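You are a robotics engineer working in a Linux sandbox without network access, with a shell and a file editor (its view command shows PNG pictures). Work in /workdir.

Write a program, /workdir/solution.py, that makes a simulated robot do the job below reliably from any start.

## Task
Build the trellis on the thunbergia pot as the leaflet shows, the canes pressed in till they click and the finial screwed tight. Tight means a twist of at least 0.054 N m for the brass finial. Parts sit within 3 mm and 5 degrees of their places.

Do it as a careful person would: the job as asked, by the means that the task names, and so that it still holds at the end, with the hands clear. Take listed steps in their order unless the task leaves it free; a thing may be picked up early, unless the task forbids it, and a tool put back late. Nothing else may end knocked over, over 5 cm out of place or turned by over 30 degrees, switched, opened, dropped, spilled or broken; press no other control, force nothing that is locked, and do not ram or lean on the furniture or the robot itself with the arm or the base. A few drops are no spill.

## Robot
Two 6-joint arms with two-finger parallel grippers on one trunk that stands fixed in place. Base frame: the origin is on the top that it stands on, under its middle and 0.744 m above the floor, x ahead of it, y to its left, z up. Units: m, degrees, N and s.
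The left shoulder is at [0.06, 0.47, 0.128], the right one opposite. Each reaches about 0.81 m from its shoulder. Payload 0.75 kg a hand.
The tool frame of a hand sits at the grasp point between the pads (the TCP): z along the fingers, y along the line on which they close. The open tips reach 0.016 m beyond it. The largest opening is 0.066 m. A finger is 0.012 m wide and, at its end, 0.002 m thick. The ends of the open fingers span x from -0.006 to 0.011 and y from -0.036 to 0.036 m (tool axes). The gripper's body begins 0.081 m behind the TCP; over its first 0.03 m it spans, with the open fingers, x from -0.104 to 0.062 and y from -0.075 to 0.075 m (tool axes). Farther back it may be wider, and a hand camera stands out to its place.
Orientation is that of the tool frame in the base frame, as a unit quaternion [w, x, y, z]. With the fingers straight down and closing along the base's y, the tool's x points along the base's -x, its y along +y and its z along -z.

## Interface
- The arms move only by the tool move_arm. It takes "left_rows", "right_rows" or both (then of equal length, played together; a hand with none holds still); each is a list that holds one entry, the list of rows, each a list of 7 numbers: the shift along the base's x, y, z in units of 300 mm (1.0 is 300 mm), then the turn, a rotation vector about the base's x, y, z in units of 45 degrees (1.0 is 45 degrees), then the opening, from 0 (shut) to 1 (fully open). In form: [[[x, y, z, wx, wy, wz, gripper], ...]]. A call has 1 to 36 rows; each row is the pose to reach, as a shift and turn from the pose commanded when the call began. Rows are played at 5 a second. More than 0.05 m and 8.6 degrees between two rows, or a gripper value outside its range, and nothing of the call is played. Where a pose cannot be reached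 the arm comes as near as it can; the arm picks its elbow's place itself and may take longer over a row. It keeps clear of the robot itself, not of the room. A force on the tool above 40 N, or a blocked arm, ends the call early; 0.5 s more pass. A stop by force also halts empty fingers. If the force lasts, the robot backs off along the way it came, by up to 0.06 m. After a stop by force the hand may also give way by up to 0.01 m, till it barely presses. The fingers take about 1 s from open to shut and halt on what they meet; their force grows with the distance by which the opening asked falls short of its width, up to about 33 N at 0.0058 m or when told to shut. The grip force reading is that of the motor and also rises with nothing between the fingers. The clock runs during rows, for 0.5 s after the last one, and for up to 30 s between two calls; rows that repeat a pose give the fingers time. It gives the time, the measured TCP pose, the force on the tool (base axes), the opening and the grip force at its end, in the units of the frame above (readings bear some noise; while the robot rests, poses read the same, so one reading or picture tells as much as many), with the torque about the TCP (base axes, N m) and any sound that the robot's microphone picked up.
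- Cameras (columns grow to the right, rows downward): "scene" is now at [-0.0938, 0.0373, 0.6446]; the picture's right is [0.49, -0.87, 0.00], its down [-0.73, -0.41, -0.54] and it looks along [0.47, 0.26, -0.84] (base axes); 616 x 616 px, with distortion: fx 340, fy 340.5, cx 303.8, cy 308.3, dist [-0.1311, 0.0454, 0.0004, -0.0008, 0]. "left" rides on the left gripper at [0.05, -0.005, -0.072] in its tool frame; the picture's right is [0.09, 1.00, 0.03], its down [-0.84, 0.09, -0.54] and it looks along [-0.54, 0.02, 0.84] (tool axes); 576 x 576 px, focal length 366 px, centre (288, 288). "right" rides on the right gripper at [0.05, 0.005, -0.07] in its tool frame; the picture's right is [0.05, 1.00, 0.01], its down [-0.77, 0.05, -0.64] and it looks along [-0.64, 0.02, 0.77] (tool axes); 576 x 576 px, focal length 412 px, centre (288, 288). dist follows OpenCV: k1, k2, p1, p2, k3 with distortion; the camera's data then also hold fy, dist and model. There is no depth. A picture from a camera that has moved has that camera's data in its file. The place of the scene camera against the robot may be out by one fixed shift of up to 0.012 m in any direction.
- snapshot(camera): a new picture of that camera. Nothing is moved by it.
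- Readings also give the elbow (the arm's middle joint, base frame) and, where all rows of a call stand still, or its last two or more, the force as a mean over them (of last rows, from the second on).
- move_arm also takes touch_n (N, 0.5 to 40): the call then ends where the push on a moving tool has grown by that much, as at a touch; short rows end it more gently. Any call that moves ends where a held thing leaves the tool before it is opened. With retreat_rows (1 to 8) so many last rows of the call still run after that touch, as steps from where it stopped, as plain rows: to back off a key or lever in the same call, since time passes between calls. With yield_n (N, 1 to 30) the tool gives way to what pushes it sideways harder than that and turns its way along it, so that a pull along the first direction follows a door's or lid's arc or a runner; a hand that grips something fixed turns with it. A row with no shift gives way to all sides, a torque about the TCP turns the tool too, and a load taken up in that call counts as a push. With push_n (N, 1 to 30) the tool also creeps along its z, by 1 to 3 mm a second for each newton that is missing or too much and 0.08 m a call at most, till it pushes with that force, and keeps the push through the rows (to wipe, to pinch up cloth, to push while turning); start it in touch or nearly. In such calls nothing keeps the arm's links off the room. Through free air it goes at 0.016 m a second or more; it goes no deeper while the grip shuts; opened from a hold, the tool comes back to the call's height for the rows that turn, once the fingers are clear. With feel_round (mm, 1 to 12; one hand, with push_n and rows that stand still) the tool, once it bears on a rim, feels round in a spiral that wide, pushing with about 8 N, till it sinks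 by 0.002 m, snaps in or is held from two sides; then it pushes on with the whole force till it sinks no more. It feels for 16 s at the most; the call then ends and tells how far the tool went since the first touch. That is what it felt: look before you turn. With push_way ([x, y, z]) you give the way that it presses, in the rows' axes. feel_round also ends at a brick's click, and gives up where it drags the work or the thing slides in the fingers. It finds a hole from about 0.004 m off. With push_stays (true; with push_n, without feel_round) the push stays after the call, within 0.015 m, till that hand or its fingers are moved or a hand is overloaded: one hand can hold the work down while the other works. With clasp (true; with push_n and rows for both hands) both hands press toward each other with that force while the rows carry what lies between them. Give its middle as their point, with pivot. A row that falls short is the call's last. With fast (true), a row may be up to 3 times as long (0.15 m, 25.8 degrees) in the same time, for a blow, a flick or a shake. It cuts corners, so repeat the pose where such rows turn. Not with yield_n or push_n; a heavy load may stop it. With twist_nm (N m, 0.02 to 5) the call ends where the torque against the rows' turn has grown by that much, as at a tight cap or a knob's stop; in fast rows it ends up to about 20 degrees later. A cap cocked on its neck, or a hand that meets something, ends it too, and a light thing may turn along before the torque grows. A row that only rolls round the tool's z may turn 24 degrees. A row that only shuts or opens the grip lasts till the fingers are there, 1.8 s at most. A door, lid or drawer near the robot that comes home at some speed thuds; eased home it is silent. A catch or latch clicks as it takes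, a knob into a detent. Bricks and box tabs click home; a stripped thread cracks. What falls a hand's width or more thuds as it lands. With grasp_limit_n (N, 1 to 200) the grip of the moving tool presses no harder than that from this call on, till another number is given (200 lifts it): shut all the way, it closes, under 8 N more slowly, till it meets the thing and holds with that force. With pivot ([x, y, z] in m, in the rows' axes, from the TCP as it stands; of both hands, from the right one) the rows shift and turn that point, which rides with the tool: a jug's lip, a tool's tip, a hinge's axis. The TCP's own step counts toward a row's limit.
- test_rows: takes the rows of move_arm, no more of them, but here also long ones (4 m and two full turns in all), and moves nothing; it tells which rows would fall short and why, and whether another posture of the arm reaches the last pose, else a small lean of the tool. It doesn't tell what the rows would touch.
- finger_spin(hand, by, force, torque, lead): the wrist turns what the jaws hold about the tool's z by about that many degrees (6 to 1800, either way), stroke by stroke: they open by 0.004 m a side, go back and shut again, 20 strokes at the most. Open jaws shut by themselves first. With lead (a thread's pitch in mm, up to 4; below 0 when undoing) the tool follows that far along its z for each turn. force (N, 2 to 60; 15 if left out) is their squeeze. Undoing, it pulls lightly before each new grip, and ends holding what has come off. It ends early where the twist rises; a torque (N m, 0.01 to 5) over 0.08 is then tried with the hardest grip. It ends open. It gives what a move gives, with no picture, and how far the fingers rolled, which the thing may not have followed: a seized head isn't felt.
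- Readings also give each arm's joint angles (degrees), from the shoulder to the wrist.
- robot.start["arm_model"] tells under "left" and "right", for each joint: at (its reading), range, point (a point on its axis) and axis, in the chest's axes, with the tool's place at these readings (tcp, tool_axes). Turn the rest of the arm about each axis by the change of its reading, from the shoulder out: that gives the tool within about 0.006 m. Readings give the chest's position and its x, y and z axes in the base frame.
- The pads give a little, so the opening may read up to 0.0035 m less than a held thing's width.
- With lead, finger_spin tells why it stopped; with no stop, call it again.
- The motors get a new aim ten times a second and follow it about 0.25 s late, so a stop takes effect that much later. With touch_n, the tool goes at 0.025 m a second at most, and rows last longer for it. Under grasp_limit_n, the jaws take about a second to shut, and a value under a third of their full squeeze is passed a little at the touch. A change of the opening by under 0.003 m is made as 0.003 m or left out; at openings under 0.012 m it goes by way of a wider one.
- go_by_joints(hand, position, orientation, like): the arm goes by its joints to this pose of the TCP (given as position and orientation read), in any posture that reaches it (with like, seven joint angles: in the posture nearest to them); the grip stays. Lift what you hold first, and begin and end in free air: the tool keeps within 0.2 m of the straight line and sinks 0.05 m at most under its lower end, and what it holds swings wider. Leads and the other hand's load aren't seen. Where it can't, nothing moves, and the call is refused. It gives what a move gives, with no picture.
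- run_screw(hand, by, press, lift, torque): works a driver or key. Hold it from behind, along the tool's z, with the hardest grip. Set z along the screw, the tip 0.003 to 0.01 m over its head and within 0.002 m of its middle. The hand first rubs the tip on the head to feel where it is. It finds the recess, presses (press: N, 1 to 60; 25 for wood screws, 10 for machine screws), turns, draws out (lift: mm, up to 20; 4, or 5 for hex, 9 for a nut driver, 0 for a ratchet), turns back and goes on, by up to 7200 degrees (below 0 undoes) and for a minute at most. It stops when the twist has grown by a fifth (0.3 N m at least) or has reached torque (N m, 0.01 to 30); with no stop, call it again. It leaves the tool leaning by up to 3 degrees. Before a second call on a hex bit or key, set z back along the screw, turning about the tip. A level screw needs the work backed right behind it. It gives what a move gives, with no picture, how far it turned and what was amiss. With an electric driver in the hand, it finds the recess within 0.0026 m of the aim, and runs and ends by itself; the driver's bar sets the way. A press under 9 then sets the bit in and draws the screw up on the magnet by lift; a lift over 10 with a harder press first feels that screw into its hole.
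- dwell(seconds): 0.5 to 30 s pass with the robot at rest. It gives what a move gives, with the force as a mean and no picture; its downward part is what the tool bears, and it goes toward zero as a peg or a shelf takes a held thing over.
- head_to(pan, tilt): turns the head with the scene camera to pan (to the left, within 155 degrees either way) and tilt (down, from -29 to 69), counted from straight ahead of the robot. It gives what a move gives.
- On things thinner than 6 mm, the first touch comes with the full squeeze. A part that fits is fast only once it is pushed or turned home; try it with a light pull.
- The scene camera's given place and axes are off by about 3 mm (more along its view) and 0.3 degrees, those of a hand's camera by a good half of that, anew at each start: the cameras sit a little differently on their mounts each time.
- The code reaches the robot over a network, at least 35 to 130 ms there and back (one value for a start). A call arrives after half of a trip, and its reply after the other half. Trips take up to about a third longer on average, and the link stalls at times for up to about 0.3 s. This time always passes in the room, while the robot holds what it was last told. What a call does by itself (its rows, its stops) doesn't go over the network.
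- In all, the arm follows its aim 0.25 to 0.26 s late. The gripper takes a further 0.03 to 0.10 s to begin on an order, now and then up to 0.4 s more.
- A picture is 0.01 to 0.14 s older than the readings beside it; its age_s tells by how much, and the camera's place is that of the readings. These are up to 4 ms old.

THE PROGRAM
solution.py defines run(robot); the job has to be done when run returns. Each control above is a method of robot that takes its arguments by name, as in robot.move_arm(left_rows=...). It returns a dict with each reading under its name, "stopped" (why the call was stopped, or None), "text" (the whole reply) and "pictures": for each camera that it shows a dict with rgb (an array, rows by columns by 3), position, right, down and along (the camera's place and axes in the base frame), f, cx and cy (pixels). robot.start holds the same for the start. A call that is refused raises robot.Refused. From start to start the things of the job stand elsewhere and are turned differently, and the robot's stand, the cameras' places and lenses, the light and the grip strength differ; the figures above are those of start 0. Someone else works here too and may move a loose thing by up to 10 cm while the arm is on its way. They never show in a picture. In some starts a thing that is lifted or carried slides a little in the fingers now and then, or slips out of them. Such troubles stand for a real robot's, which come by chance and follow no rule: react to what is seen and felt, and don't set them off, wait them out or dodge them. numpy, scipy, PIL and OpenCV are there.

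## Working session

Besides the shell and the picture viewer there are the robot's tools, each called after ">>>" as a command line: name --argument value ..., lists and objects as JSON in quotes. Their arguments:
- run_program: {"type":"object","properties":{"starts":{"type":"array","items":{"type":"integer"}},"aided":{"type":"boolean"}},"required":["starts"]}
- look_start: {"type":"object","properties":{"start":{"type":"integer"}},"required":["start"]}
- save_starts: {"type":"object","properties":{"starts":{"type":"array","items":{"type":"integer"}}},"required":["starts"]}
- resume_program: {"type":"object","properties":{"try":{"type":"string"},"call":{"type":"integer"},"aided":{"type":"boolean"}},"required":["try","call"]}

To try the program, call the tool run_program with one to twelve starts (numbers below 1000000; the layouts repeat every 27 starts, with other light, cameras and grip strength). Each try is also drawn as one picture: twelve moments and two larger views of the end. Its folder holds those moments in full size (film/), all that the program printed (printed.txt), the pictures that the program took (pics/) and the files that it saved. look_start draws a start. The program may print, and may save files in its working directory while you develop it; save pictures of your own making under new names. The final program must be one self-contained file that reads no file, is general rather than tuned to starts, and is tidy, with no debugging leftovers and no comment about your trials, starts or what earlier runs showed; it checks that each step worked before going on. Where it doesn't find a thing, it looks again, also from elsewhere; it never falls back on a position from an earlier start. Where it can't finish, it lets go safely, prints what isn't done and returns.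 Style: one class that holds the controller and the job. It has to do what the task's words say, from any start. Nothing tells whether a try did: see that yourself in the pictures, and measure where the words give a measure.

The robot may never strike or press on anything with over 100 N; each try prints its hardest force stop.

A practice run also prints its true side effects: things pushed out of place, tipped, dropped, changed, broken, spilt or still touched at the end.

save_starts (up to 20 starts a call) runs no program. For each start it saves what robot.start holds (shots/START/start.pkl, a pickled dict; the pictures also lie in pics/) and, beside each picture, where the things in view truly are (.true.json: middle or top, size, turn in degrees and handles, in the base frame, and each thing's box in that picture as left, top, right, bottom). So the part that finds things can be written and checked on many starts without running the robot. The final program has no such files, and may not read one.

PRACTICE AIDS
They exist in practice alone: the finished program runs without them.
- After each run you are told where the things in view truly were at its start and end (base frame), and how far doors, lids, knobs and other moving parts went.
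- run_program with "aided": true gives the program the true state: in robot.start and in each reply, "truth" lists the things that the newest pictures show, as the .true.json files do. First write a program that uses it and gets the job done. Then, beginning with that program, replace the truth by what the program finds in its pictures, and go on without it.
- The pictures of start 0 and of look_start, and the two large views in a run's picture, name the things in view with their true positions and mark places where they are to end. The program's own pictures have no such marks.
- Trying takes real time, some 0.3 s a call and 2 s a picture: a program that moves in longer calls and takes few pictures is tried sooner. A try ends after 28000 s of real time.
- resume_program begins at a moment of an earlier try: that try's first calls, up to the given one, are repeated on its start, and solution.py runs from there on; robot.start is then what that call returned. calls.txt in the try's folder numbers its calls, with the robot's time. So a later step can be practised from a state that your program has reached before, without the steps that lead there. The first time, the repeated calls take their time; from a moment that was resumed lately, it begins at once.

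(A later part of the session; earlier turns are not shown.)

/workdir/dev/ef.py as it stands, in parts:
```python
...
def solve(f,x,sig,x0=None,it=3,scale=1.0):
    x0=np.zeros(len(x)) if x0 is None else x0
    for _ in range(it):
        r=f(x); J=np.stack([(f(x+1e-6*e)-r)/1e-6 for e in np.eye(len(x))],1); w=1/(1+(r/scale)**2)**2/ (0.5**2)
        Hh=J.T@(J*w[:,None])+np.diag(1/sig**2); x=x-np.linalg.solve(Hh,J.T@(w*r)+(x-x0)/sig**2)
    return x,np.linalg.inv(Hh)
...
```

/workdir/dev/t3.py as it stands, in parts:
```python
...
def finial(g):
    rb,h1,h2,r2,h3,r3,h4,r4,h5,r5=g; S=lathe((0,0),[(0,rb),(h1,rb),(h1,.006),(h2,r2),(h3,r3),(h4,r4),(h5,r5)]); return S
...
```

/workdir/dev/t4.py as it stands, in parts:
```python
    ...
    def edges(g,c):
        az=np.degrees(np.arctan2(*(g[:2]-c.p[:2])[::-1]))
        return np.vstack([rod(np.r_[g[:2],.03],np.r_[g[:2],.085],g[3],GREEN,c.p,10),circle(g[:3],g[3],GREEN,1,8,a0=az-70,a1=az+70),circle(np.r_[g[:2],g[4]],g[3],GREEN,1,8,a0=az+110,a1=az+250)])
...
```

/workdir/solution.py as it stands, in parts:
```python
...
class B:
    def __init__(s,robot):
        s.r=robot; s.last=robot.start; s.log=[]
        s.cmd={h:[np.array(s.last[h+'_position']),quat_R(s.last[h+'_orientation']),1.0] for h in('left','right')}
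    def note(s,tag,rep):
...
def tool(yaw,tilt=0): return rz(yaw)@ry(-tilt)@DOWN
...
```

```bash
cd /workdir/dev
mkdir -p src; cat > src/1_head.py <<'E'
"""Builds the pot trellis: four canes, the hoop, four more canes, the crown, the finial.

The scene camera finds the parts roughly. The hand cameras then fit the parts' outlines, which
gives their exact places and also calibrates the arms. Lengths are in metres and angles in degrees,
but for joints and rotation vectors (radians). Poses are 4 x 4 matrices in the base frame.
"""
from types import SimpleNamespace

import cv2
import numpy as np
from scipy.ndimage import map_coordinates
from scipy.optimize import linear_sum_assignment
from scipy.spatial.transform import Rotation

HANDS = ("left", "right")
UP = np.array([0.0, 0.0, 1.0])


# ---------------------------------------------------------------- poses

def shift(*xyz):
    pose = np.eye(4)
    pose[:3, 3] = np.hstack(xyz)
    return pose


def turn(axis, degrees):
    pose = np.eye(4)
    pose[:3, :3] = Rotation.from_euler(axis, degrees, degrees=True).as_matrix()
    return pose


def from_vector(vector):
    """The pose of a shift and a rotation vector."""
    pose = shift(vector[:3])
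    pose[:3, :3] = cv2.Rodrigues(np.array(vector[3:6], float))[0]
    return pose


def to_vector(pose):
    return np.r_[pose[:3, 3], Rotation.from_matrix(pose[:3, :3]).as_rotvec()]


def inverse(pose):
    return np.linalg.inv(pose)


def apply(pose, points):
    return np.asarray(points) @ pose[:3, :3].T + pose[:3, 3]


def heading(vector):
    return np.degrees(np.arctan2(vector[1], vector[0]))


def lean(pose):
    """The angle between a pose's z and the vertical."""
    return np.degrees(np.arccos(np.clip(pose[2, 2], -1, 1)))


def apart(a, b):
    """The level distance between two poses."""
    return np.linalg.norm(a[:2, 3] - b[:2, 3])


def jacobian(function, size):
    value = function(np.zeros(size))
    return value, np.stack([(function(1e-6 * e) - value) / 1e-6 for e in np.eye(size)], axis=-1)


def from_above(tilt):
    """A tool that points down, its fingers tilted toward x and its camera on the other side."""
    return turn("y", 180 - tilt)


E
cat > src/2_arm.py <<'E'
# ---------------------------------------------------------------- the arms

SIDE = {"left": -1, "right": 1}
SHOULDER = {"left": np.array([0.06, 0.47, 0.128]), "right": np.array([0.06, -0.47, 0.128])}
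UPPER_ARM, FOREARM, HAND_LENGTH = np.array([0.06, 0.0, 0.3]), 0.3, 0.2
JOINT_LOW = np.radians([-170, -98, 24, -115, 14, -166])
JOINT_HIGH = np.radians([170, 67, 173, 115, 123, 166])
FULL_OPENING, FINGER_REACH = 0.066, 0.016
CAMERA_IN_TOOL = np.array([0.05, 0.0, -0.072])


def rotations(axis, angles):
    return Rotation.from_rotvec(np.outer(angles, np.eye(3)[axis])).as_matrix()


def forward(hand, joints):
    """Tool poses, elbows and wrists for rows of six joint angles."""
    q, side = np.atleast_2d(joints), SIDE[hand]
    axes = rotations(2, side * q[:, 0]) @ rotations(1, q[:, 1])
    elbow = SHOULDER[hand] + axes @ UPPER_ARM
    axes = axes @ rotations(1, q[:, 2])
    wrist = elbow + FOREARM * axes[:, :, 2]
    axes = axes @ rotations(2, side * q[:, 3]) @ rotations(1, q[:, 4]) @ rotations(2, side * q[:, 5])
    tools = np.tile(np.eye(4), (len(q), 1, 1))
    tools[:, :3, :3], tools[:, :3, 3] = axes, wrist + HAND_LENGTH * axes[:, :, 2]
    return tools, elbow, wrist


def backward(hand, tools):
    """Joint angles for tool poses, and the angle that each has left to the nearest limit."""
    tools, side = np.reshape(tools, (-1, 4, 4)), SIDE[hand]
    wrist = tools[:, :3, 3] - HAND_LENGTH * tools[:, :3, 2] - SHOULDER[hand]
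    span, upper = np.linalg.norm(wrist, axis=1), np.linalg.norm(UPPER_ARM)
    crook = np.arctan2(UPPER_ARM[0], UPPER_ARM[2])
    bend = np.arccos(np.clip((span**2 - upper**2 - FOREARM**2) / (2 * upper * FOREARM), -1, 1))
    swing = np.arctan2(wrist[:, 1], wrist[:, 0])
    pitch = (np.arctan2(np.hypot(wrist[:, 0], wrist[:, 1]), wrist[:, 2])
             - np.arctan2(FOREARM * np.sin(bend), upper + FOREARM * np.cos(bend)))
    rest = np.swapaxes(rotations(2, swing) @ rotations(1, pitch + bend), 1, 2) @ tools[:, :3, :3]
    joints = np.stack([side * swing, pitch - crook, bend + crook,
                       side * np.arctan2(rest[:, 1, 2], rest[:, 0, 2]),
                       np.arccos(np.clip(rest[:, 2, 2], -1, 1)),
                       side * np.arctan2(rest[:, 2, 1], -rest[:, 2, 0])], axis=1)
    return joints, np.degrees(np.minimum(joints - JOINT_LOW, JOINT_HIGH - joints).min(axis=1))


def joint_error(hand, joints, errors):
    """The tool's true pose in its read frame, given six joint offsets and three sags under gravity."""
    (tool,), (elbow,), (wrist,) = forward(hand, joints)
    outward = np.array([np.cos(joints[0]), SIDE[hand] * np.sin(joints[0]), 0.0])
    weight = (wrist + tool[:3, 3]) / 2
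    levers = np.array([weight - SHOULDER[hand], weight - elbow, weight - wrist]) @ outward
    true = joints + errors[:6]
    true[[1, 2, 4]] += errors[6:9] * levers
    return inverse(tool) @ forward(hand, true)[0][0]


def finger_hulls(opening):
    """The corners of both fingers in the tool frame."""
    sections = ((FINGER_REACH, -0.0065, 0.0065, 0.003), (-0.045, -0.014, 0.026, 0.04))
    return [np.array([[x, side * (opening / 2 + y), z] for z, back, front, thick in sections
                      for x in (back, front) for y in (0, thick)]) for side in (-1, 1)]


def hand_balls(opening):
    """Balls (x, y, z, radius) in the tool frame that cover fingers, body and camera."""
    fingers = [[x, side * (opening / 2 + y), z, radius] for side in (-1, 1) for x, y, z, radius in
               ((0, 0.001, 0.011, 0.005), (0, 0.003, -0.002, 0.008), (0.002, 0.007, -0.02, 0.013),
                (0.003, 0.012, -0.04, 0.018), (0.003, 0.016, -0.062, 0.022))]
    body = [[x, y, -0.098, 0.02] for x in np.linspace(-0.084, 0.042, 5) for y in np.linspace(-0.055, 0.055, 4)]
    return np.array(fingers + body + [[*CAMERA_IN_TOOL, 0.018], [0, 0, -0.15, 0.045]])


def gaps(points, radii, posts):
    """The least gap between balls (last but one axis) and upright posts (x, y, radius, top)."""
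    beside = np.linalg.norm(points[..., None, :2] - posts[:, :2], axis=-1) - posts[:, 2]
    above = points[..., None, 2] - posts[:, 3]
    distance = np.hypot(beside.clip(0), above.clip(0)) + np.maximum(beside, above).clip(max=0)
    return (distance.min(axis=-1) - radii).min(axis=-1)


E
cat > src/3_parts.py <<'E'
# ---------------------------------------------------------------- the parts
# Each part's frame lies in the middle of its foot, z up, with sockets on its x and y axes.
# The whole kit comes a few percent larger or smaller; that scale is measured at run time.

CLAY, GREEN, IRON, BRASS, PALE, BRIGHT, ROBOT = range(7)
SOCKET_CIRCLE, SOCKET_TOP, RIM_RADIUS, RIM_TOP = 0.0676, 0.087, 0.0882, 0.0855
PLANT_RADIUS, PLANT_TOP = 0.047, 0.186
CANE_LENGTH, CANE_RADIUS, SPIGOT, CANE_FOOT, BLOCK_TOP = 0.087, 0.0055, 0.0145, 0.006, 0.021
HOOP_HEIGHT, BOSS_RADIUS, CUP_DEPTH = 0.0313, 0.0106, 0.010
HUB_RADIUS, HUB_TOP, STUD_TOP = 0.0119, 0.0543, 0.0645
FINIAL_RADIUS, FINIAL_LENGTH = 0.012, 0.0395
HOOP_SEAT = SOCKET_TOP - SPIGOT + CANE_LENGTH - CUP_DEPTH
CROWN_SEAT = HOOP_SEAT + HOOP_HEIGHT - SPIGOT + CANE_LENGTH - CUP_DEPTH
QUARTERS = np.array([[1.0, 0.0], [0.0, 1.0], [-1.0, 0.0], [0.0, -1.0]])
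SOCKETS = SOCKET_CIRCLE * QUARTERS


def around(count):
    angles = 2 * np.pi * (np.arange(count) + 0.5) / count
    return np.stack([np.cos(angles), np.sin(angles), np.zeros(count)], axis=1)


def cone(a, b, radius_a, radius_b, colour):
    """A convex solid between two circles, as (corners, colour)."""
    a, b = np.array(a, float), np.array(b, float)
    across = np.linalg.svd([b - a])[2][1:]
    spokes = 1.005 * around(24)[:, :2] @ across
    return np.vstack([a + radius_a * spokes, b + radius_b * spokes]), colour


def lathe(profile, colour, at=(0, 0)):
    return [cone((*at, z0), (*at, z1), r0, r1, colour) for (z0, r0), (z1, r1) in zip(profile, profile[1:])]


def wire(points, radius):
    return [cone(a, b, radius, radius, IRON) for a, b in zip(points, points[1:])]


def ring(height):
    points = SOCKET_CIRCLE * 1.003 * around(24) + height * UP
    return wire(np.vstack([points, points[:1]]), 0.0035)


def rim(at, height, radius, colour, count):
    """Rows (point, tangent, outward, colour) along a level edge; below 0 the radius is a hole's."""
    spokes = around(count)
    return np.c_[np.r_[at, height] + abs(radius) * spokes, np.cross(UP, spokes), np.sign(radius) * spokes,
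                 np.full(count, colour)]


def model(solids=(), rims=()):
    return SimpleNamespace(solids=list(solids), rims=np.vstack([np.zeros((0, 10)), *rims]))


def placed(solids, pose):
    return [(apply(pose, corners), colour) for corners, colour in solids]


POT = model(rims=[rim((0, 0), RIM_TOP, radius, CLAY, 100) for radius in (RIM_RADIUS, -0.0822)]
            + [rim(at, SOCKET_TOP, radius, CLAY, count) for at in SOCKETS
               for radius, count in ((0.0105, 24), (-0.00415, 14))])
PLANT = lathe([(0.09, 0.03), (0.125, PLANT_RADIUS), (PLANT_TOP - 0.008, 0.036)], GREEN)
CANE = model(lathe([(SPIGOT, CANE_RADIUS), (CANE_LENGTH - 0.002, CANE_RADIUS), (CANE_LENGTH, 0.0038)], GREEN))
FREE_CANE = model(CANE.solids + lathe([(0, 0.0022), (0.0015, 0.0035), (SPIGOT, 0.0035)], PALE))
HOOP = model([solid for at in SOCKETS for solid in lathe([(0, BOSS_RADIUS), (HOOP_HEIGHT, BOSS_RADIUS)], IRON, at)]
             + ring(0.0197), [rim(at, HOOP_HEIGHT, -0.0038, BRIGHT, 14) for at in SOCKETS])
CROWN_ARM = ((SOCKET_CIRCLE, 0.022), (0.0611, 0.0355), (0.045, 0.043), (0.025, 0.0461), (0.008, 0.046))
CROWN = model([solid for way in QUARTERS for solid in
               lathe([(0, BOSS_RADIUS), (0.0198, BOSS_RADIUS), (0.0243, 0.0059)], IRON, SOCKET_CIRCLE * way)
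               + wire([(*(radius * way), z) for radius, z in CROWN_ARM], 0.0027)]
              + ring(0.0143) + lathe([(0.0381, HUB_RADIUS), (HUB_TOP, HUB_RADIUS)], IRON))
FINIAL = model(lathe([(0, FINIAL_RADIUS), (0.0112, FINIAL_RADIUS)], BRASS) + lathe(
    [(0.0112, 0.006), (0.0145, 0.0079), (0.0204, 0.0115), (0.0278, 0.0097), (FINIAL_LENGTH, 0.0018)], BRASS))


E
cat > src/4_vision.py <<'E'
# ---------------------------------------------------------------- pictures

def make_view(picture):
    """A picture as a camera model and one image per colour that is bright where that colour is."""
    rgb = cv2.GaussianBlur(picture["rgb"].astype(np.float32), (0, 0), 0.8)
    light = rgb.mean(axis=2)
    grey = rgb[(np.ptp(rgb, axis=2) < 0.3 * light) & (light > np.percentile(light, 55)) & (rgb.max(axis=2) < 250)]
    if len(grey) > 5000:
        white = np.median(grey, axis=0)
        rgb = rgb * (white.mean() / white)
    red, green, blue = np.moveaxis(rgb, 2, 0)
    light = rgb.mean(axis=2)
    colours = np.stack([red - (green + blue) / 2, green - red, -light - 1.5 * np.ptp(rgb, axis=2),
                        (red + green) / 2 - blue, blue, 2 * light])
    u, _, vt = np.linalg.svd(np.array([picture["right"], picture["down"], picture["along"]]).T)
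    pose = shift(picture["position"])
    pose[:3, :3] = u @ vt
    return SimpleNamespace(rgb=rgb, colours=colours, pose=pose, screens=[],
                           focal=np.array([picture["f"], picture.get("fy", picture["f"])]),
                           centre=np.array([picture["cx"], picture["cy"]]),
                           distortion=np.array(picture.get("dist", np.zeros(5)), float))


def project(view, points):
    """Pixels of points that are given in the camera's frame."""
    xy = (points[..., :2] / points[..., 2:].clip(0.005)).clip(-3, 3)
    if view.distortion.any():
        k1, k2, p1, p2, k3 = view.distortion[:5]
        x, y = xy[..., 0], xy[..., 1]
        r2 = x * x + y * y
        radial = 1 + r2.clip(max=2) * (k1 + r2.clip(max=2) * (k2 + r2.clip(max=2) * k3))
        xy = np.stack([x * radial + 2 * p1 * x * y + p2 * (r2 + 2 * x * x),
                       y * radial + 2 * p2 * x * y + p1 * (r2 + 2 * y * y)], axis=-1)
    return xy * view.focal + view.centre


def in_picture(view, pixels, border=3):
    return ((pixels >= border) & (pixels < np.array(view.rgb.shape[1::-1]) - border)).all(axis=-1)


def outline(view, part, pose, border=3):
    """The edges that a part at this pose (camera frame) shows: points, normals and colours."""
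    solids = placed(part.solids, pose) + placed(view.screens, inverse(view.pose))
    depths = np.array([np.linalg.norm(corners.mean(axis=0)) for corners, _ in solids] + [np.inf])
    kinds = np.array([colour for _, colour in solids] + [-1])
    height, width = view.rgb.shape[:2]
    front = np.full((2 * height, 2 * width), len(solids), np.uint8)
    gap, rows = (2.0 if view.distortion.any() else 4.0), []
    for index in np.argsort(-depths[:-1]):
        corners, colour = solids[index]
        pixels = project(view, corners)
        hull = cv2.convexHull(pixels.astype(np.float32), returnPoints=False).ravel()
        cv2.fillConvexPoly(front, np.int32(32 * pixels[hull]), int(index), shift=4)
        if index < len(part.solids):
            ahead = np.roll(hull, -1)
            sides = pixels[ahead] - pixels[hull]
            lengths = np.linalg.norm(sides, axis=1) + 1e-9
            ends = np.cumsum(lengths)
            marks = np.arange(gap / 2, ends[-1], gap)
            side = np.searchsorted(ends, marks)
            left = ((ends[side] - marks) / lengths[side])[:, None]
            rows.append(np.c_[corners[hull[side]] * left + corners[ahead[side]] * (1 - left),
                              sides[side, ::-1] * [1, -1] / lengths[side, None],
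                              np.full(len(side), colour), np.ones(len(side))])
    if len(part.rims):
        pixels, along, outward = (project(view, apply(pose, part.rims[:, :3] + step))
                                  for step in (0, 1e-4 * part.rims[:, 3:6], 1e-4 * part.rims[:, 6:9]))
        normals = (along - pixels)[:, ::-1] * [1, -1]
        normals *= (np.sign((normals * (outward - pixels)).sum(axis=1))
                    / (np.linalg.norm(normals, axis=1) + 1e-12))[:, None]
        rows.append(np.c_[apply(pose, part.rims[:, :3]), normals, part.rims[:, 9], np.zeros(len(normals))])
    rows = np.vstack(rows)
    points, normals, colours, silhouette = rows[:, :3], rows[:, 3:5], rows[:, 5].astype(int), rows[:, 6] > 0
    pixels = project(view, points)
    seen = in_picture(view, pixels, border) & (points[:, 2] > 0.02)
    for step in (0.3 * gap, 0.75 * gap):
        x, y = np.rint(2 * (pixels + step * normals)).astype(int).T
        other = front[y.clip(0, 2 * height - 1), x.clip(0, 2 * width - 1)]
        seen &= depths[other] > np.linalg.norm(points, axis=1) - 0.018
        seen &= ~silhouette | ((kinds[other] != colours) & (kinds[other] != ROBOT))
    return apply(inverse(pose), points[seen]), normals[seen], colours[seen]


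def find_edges(view, pixels, normals, colours, reach):
    """Where each colour falls off along its normal, within reach pixels, and whether it does at all."""
    steps = np.arange(-reach - 1, reach + 1.01, 0.5)
    line = pixels[:, None] + steps[:, None] * normals[:, None]
    values = map_coordinates(view.colours, [np.repeat(colours[:, None], len(steps), 1), line[..., 1], line[..., 0]],
                             order=1, mode="nearest")
    fall = values[:, :-2] - values[:, 2:]
    before, here, after, steps = fall[:, :-2], fall[:, 1:-1], fall[:, 2:], steps[2:-2]
    merit = np.sqrt(here.clip(0)) * np.exp(-0.5 * (steps / reach)**2) * (here >= before) * (here > after) * (here > 3)
    best = np.arange(len(pixels)), merit.argmax(axis=1)
    offsets = steps[best[1]] + 0.25 * (before - after)[best] / (before - 2 * here + after)[best].clip(max=-1e-6)
    return pixels + offsets.clip(-reach, reach)[:, None] * normals, merit[best] > 0


def slide_outline(view, pixels, normals, colours, reach):
    """The pixels after the shift and zoom, within reach, that lays them best on the picture's edges."""
    slopes = np.zeros((*view.colours.shape, 2), np.float32)
    for colour in np.unique(colours):
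        smooth = cv2.GaussianBlur(view.colours[colour], (0, 0), 1.5)
        slopes[colour] = np.dstack([cv2.Sobel(smooth, -1, 1, 0), cv2.Sobel(smooth, -1, 0, 1)]) / 8
    slopes[:, [0, -1]] = slopes[:, :, [0, -1]] = 0
    steps = np.arange(-int(reach), reach + 1, 2).astype(int)
    shifts = np.stack(np.meshgrid(steps, steps), axis=-1).reshape(-1, 1, 2)
    some, middle, best = slice(None, None, 1 + len(pixels) // 250), pixels.mean(axis=0), (-np.inf, pixels)
    for zoom in (1.0, 0.97, 1.03, 0.94, 1.06)[:5 if reach > 40 else 3]:
        zoomed = middle + zoom * (pixels - middle)
        x, y = np.moveaxis((np.rint(zoomed[some]).astype(int) + shifts).clip(0, slopes.shape[1] - 1), 2, 0)
        merit = np.tanh(-(slopes[colours[some], y, x] * normals[some]).sum(axis=2) / 4).sum(axis=1)
        if merit.max() > best[0]:
            best = merit.max(), zoomed + shifts[merit.argmax()]
    return best[1]


def fit(view, part, guess, scale, doubt, search=0.0):
    """Fits a part's outline near a guessed pose.

    doubt holds the guess's six standard deviations in the part's frame, search is how far off it may
    be at worst. Gives the pose, the share of the outline that was found and the fit's normal equations.
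    """
    start = inverse(view.pose) @ guess
    start[:3, 3] /= scale
    prior = np.diag(1 / np.r_[doubt[:3], np.radians(doubt[3:]), 0.4]**2)
    state = np.zeros(7)
    result = SimpleNamespace(pose=guess, share=0.0, count=0)

    def pixels_at(points, change):
        return project(view, apply(start @ from_vector(state[:6] + change), points))

    if search:
        reach = min(110, search * view.focal[0] / np.linalg.norm(start[:3, 3] + 0.04 * start[:3, 2]))
        points, normals, colours = outline(view, part, start, -reach / 2)
        if len(points) < 12:
            return result
        goal = slide_outline(view, pixels_at(points, 0), normals, colours, reach)
        for _ in range(3):
            miss, slope = jacobian(lambda change: (pixels_at(points, change) - goal).ravel(), 6)
            weight = 20 / len(points)
            state[:6] -= np.linalg.solve(weight * slope.T @ slope + prior[:6, :6],
                                         weight * slope.T @ miss + prior[:6, :6] @ state[:6])
    for reach in (4, 3, 2, 2) if view.distortion.any() else (9, 6, 4, 2.5, 2):
        points, normals, colours = outline(view, part, start @ from_vector(state))
        if len(points) < 12:
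            return result
        goal, found = find_edges(view, pixels_at(points, 0), normals, colours, reach)
        for _ in range(2):
            # The seventh unknown is by how many pixels blur and shadow swell the outline.
            miss, slope = jacobian(lambda change: ((pixels_at(points, change[:6]) - goal) * normals).sum(axis=1)
                                   + state[6] + change[6], 7)
            weighted = slope.T * found / (1 + (2.5 * miss / reach)**2)**2
            state -= np.linalg.solve(weighted @ slope + prior, weighted @ miss + prior @ state)
    miss = ((pixels_at(points, 0) - goal) * normals).sum(axis=1) + state[6]
    good = found & (abs(miss) < 1.0)
    relative = start @ from_vector(state)
    pose = view.pose @ shift(relative[:3, 3] * (scale - 1)) @ relative
    return SimpleNamespace(pose=pose, share=good.mean(), count=good.sum(), relative=relative,
                           pixels=pixels_at(points, 0), good=good,
                           hessian=(weighted @ slope)[:6, :6], gradient=(weighted @ miss)[:6])


E
```

```text
(no output)
```

```bash
cd /workdir; ls -R dev | head -80; cat dev/src/1_head.py dev/src/2_arm.py
```

```text
dev:
a.png
b.png
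base0.py
crown.png
dump.py
ef.py
finial.png
geo.py
hoop.png
layouts.py
m0.png
m1.png
m2.png
mont.py
poses23.pkl
reach.py
src
t1.py
t2.py
t3.py
t4.py
t5.py
t6.py

dev/src:
1_head.py
2_arm.py
3_parts.py
4_vision.py
"""Builds the pot trellis: four canes, the hoop, four more canes, the crown, the finial.

The scene camera finds the parts roughly. The hand cameras then fit the parts' outlines, which
gives their exact places and also calibrates the arms. Lengths are in metres and angles in degrees,
but for joints and rotation vectors (radians). Poses are 4 x 4 matrices in the base frame.
"""
from types import SimpleNamespace

import cv2
import numpy as np
from scipy.ndimage import map_coordinates
from scipy.optimize import linear_sum_assignment
from scipy.spatial.transform import Rotation

HANDS = ("left", "right")
UP = np.array([0.0, 0.0, 1.0])


# ---------------------------------------------------------------- poses

def shift(*xyz):
    pose = np.eye(4)
    pose[:3, 3] = np.hstack(xyz)
    return pose


def turn(axis, degrees):
    pose = np.eye(4)
    pose[:3, :3] = Rotation.from_euler(axis, degrees, degrees=True).as_matrix()
    return pose


def from_vector(vector):
    """The pose of a shift and a rotation vector."""
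    pose = shift(vector[:3])
    pose[:3, :3] = cv2.Rodrigues(np.array(vector[3:6], float))[0]
    return pose


def to_vector(pose):
    return np.r_[pose[:3, 3], Rotation.from_matrix(pose[:3, :3]).as_rotvec()]


def inverse(pose):
    return np.linalg.inv(pose)


def apply(pose, points):
    return np.asarray(points) @ pose[:3, :3].T + pose[:3, 3]


def heading(vector):
    return np.degrees(np.arctan2(vector[1], vector[0]))


def lean(pose):
    """The angle between a pose's z and the vertical."""
    return np.degrees(np.arccos(np.clip(pose[2, 2], -1, 1)))


def apart(a, b):
    """The level distance between two poses."""
    return np.linalg.norm(a[:2, 3] - b[:2, 3])


def jacobian(function, size):
    value = function(np.zeros(size))
    return value, np.stack([(function(1e-6 * e) - value) / 1e-6 for e in np.eye(size)], axis=-1)


def from_above(tilt):
    """A tool that points down, its fingers tilted toward x and its camera on the other side."""
    return turn("y", 180 - tilt)


# ---------------------------------------------------------------- the arms

SIDE = {"left": -1, "right": 1}
SHOULDER = {"left": np.array([0.06, 0.47, 0.128]), "right": np.array([0.06, -0.47, 0.128])}
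UPPER_ARM, FOREARM, HAND_LENGTH = np.array([0.06, 0.0, 0.3]), 0.3, 0.2
JOINT_LOW = np.radians([-170, -98, 24, -115, 14, -166])
JOINT_HIGH = np.radians([170, 67, 173, 115, 123, 166])
FULL_OPENING, FINGER_REACH = 0.066, 0.016
CAMERA_IN_TOOL = np.array([0.05, 0.0, -0.072])


def rotations(axis, angles):
    return Rotation.from_rotvec(np.outer(angles, np.eye(3)[axis])).as_matrix()


def forward(hand, joints):
    """Tool poses, elbows and wrists for rows of six joint angles."""
    q, side = np.atleast_2d(joints), SIDE[hand]
    axes = rotations(2, side * q[:, 0]) @ rotations(1, q[:, 1])
    elbow = SHOULDER[hand] + axes @ UPPER_ARM
    axes = axes @ rotations(1, q[:, 2])
    wrist = elbow + FOREARM * axes[:, :, 2]
    axes = axes @ rotations(2, side * q[:, 3]) @ rotations(1, q[:, 4]) @ rotations(2, side * q[:, 5])
    tools = np.tile(np.eye(4), (len(q), 1, 1))
    tools[:, :3, :3], tools[:, :3, 3] = axes, wrist + HAND_LENGTH * axes[:, :, 2]
    return tools, elbow, wrist


def backward(hand, tools):
    """Joint angles for tool poses, and the angle that each has left to the nearest limit."""
    tools, side = np.reshape(tools, (-1, 4, 4)), SIDE[hand]
    wrist = tools[:, :3, 3] - HAND_LENGTH * tools[:, :3, 2] - SHOULDER[hand]
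    span, upper = np.linalg.norm(wrist, axis=1), np.linalg.norm(UPPER_ARM)
    crook = np.arctan2(UPPER_ARM[0], UPPER_ARM[2])
    bend = np.arccos(np.clip((span**2 - upper**2 - FOREARM**2) / (2 * upper * FOREARM), -1, 1))
    swing = np.arctan2(wrist[:, 1], wrist[:, 0])
    pitch = (np.arctan2(np.hypot(wrist[:, 0], wrist[:, 1]), wrist[:, 2])
             - np.arctan2(FOREARM * np.sin(bend), upper + FOREARM * np.cos(bend)))
    rest = np.swapaxes(rotations(2, swing) @ rotations(1, pitch + bend), 1, 2) @ tools[:, :3, :3]
    joints = np.stack([side * swing, pitch - crook, bend + crook,
                       side * np.arctan2(rest[:, 1, 2], rest[:, 0, 2]),
                       np.arccos(np.clip(rest[:, 2, 2], -1, 1)),
                       side * np.arctan2(rest[:, 2, 1], -rest[:, 2, 0])], axis=1)
    return joints, np.degrees(np.minimum(joints - JOINT_LOW, JOINT_HIGH - joints).min(axis=1))


def joint_error(hand, joints, errors):
    """The tool's true pose in its read frame, given six joint offsets and three sags under gravity."""
    (tool,), (elbow,), (wrist,) = forward(hand, joints)
    outward = np.array([np.cos(joints[0]), SIDE[hand] * np.sin(joints[0]), 0.0])
    weight = (wrist + tool[:3, 3]) / 2
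    levers = np.array([weight - SHOULDER[hand], weight - elbow, weight - wrist]) @ outward
    true = joints + errors[:6]
    true[[1, 2, 4]] += errors[6:9] * levers
    return inverse(tool) @ forward(hand, true)[0][0]


def finger_hulls(opening):
    """The corners of both fingers in the tool frame."""
    sections = ((FINGER_REACH, -0.0065, 0.0065, 0.003), (-0.045, -0.014, 0.026, 0.04))
    return [np.array([[x, side * (opening / 2 + y), z] for z, back, front, thick in sections
                      for x in (back, front) for y in (0, thick)]) for side in (-1, 1)]


def hand_balls(opening):
    """Balls (x, y, z, radius) in the tool frame that cover fingers, body and camera."""
    fingers = [[x, side * (opening / 2 + y), z, radius] for side in (-1, 1) for x, y, z, radius in
               ((0, 0.001, 0.011, 0.005), (0, 0.003, -0.002, 0.008), (0.002, 0.007, -0.02, 0.013),
                (0.003, 0.012, -0.04, 0.018), (0.003, 0.016, -0.062, 0.022))]
    body = [[x, y, -0.098, 0.02] for x in np.linspace(-0.084, 0.042, 5) for y in np.linspace(-0.055, 0.055, 4)]
    return np.array(fingers + body + [[*CAMERA_IN_TOOL, 0.018], [0, 0, -0.15, 0.045]])


def gaps(points, radii, posts):
    """The least gap between balls (last but one axis) and upright posts (x, y, radius, top)."""
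    beside = np.linalg.norm(points[..., None, :2] - posts[:, :2], axis=-1) - posts[:, 2]
    above = points[..., None, 2] - posts[:, 3]
    distance = np.hypot(beside.clip(0), above.clip(0)) + np.maximum(beside, above).clip(max=0)
    return (distance.min(axis=-1) - radii).min(axis=-1)
```

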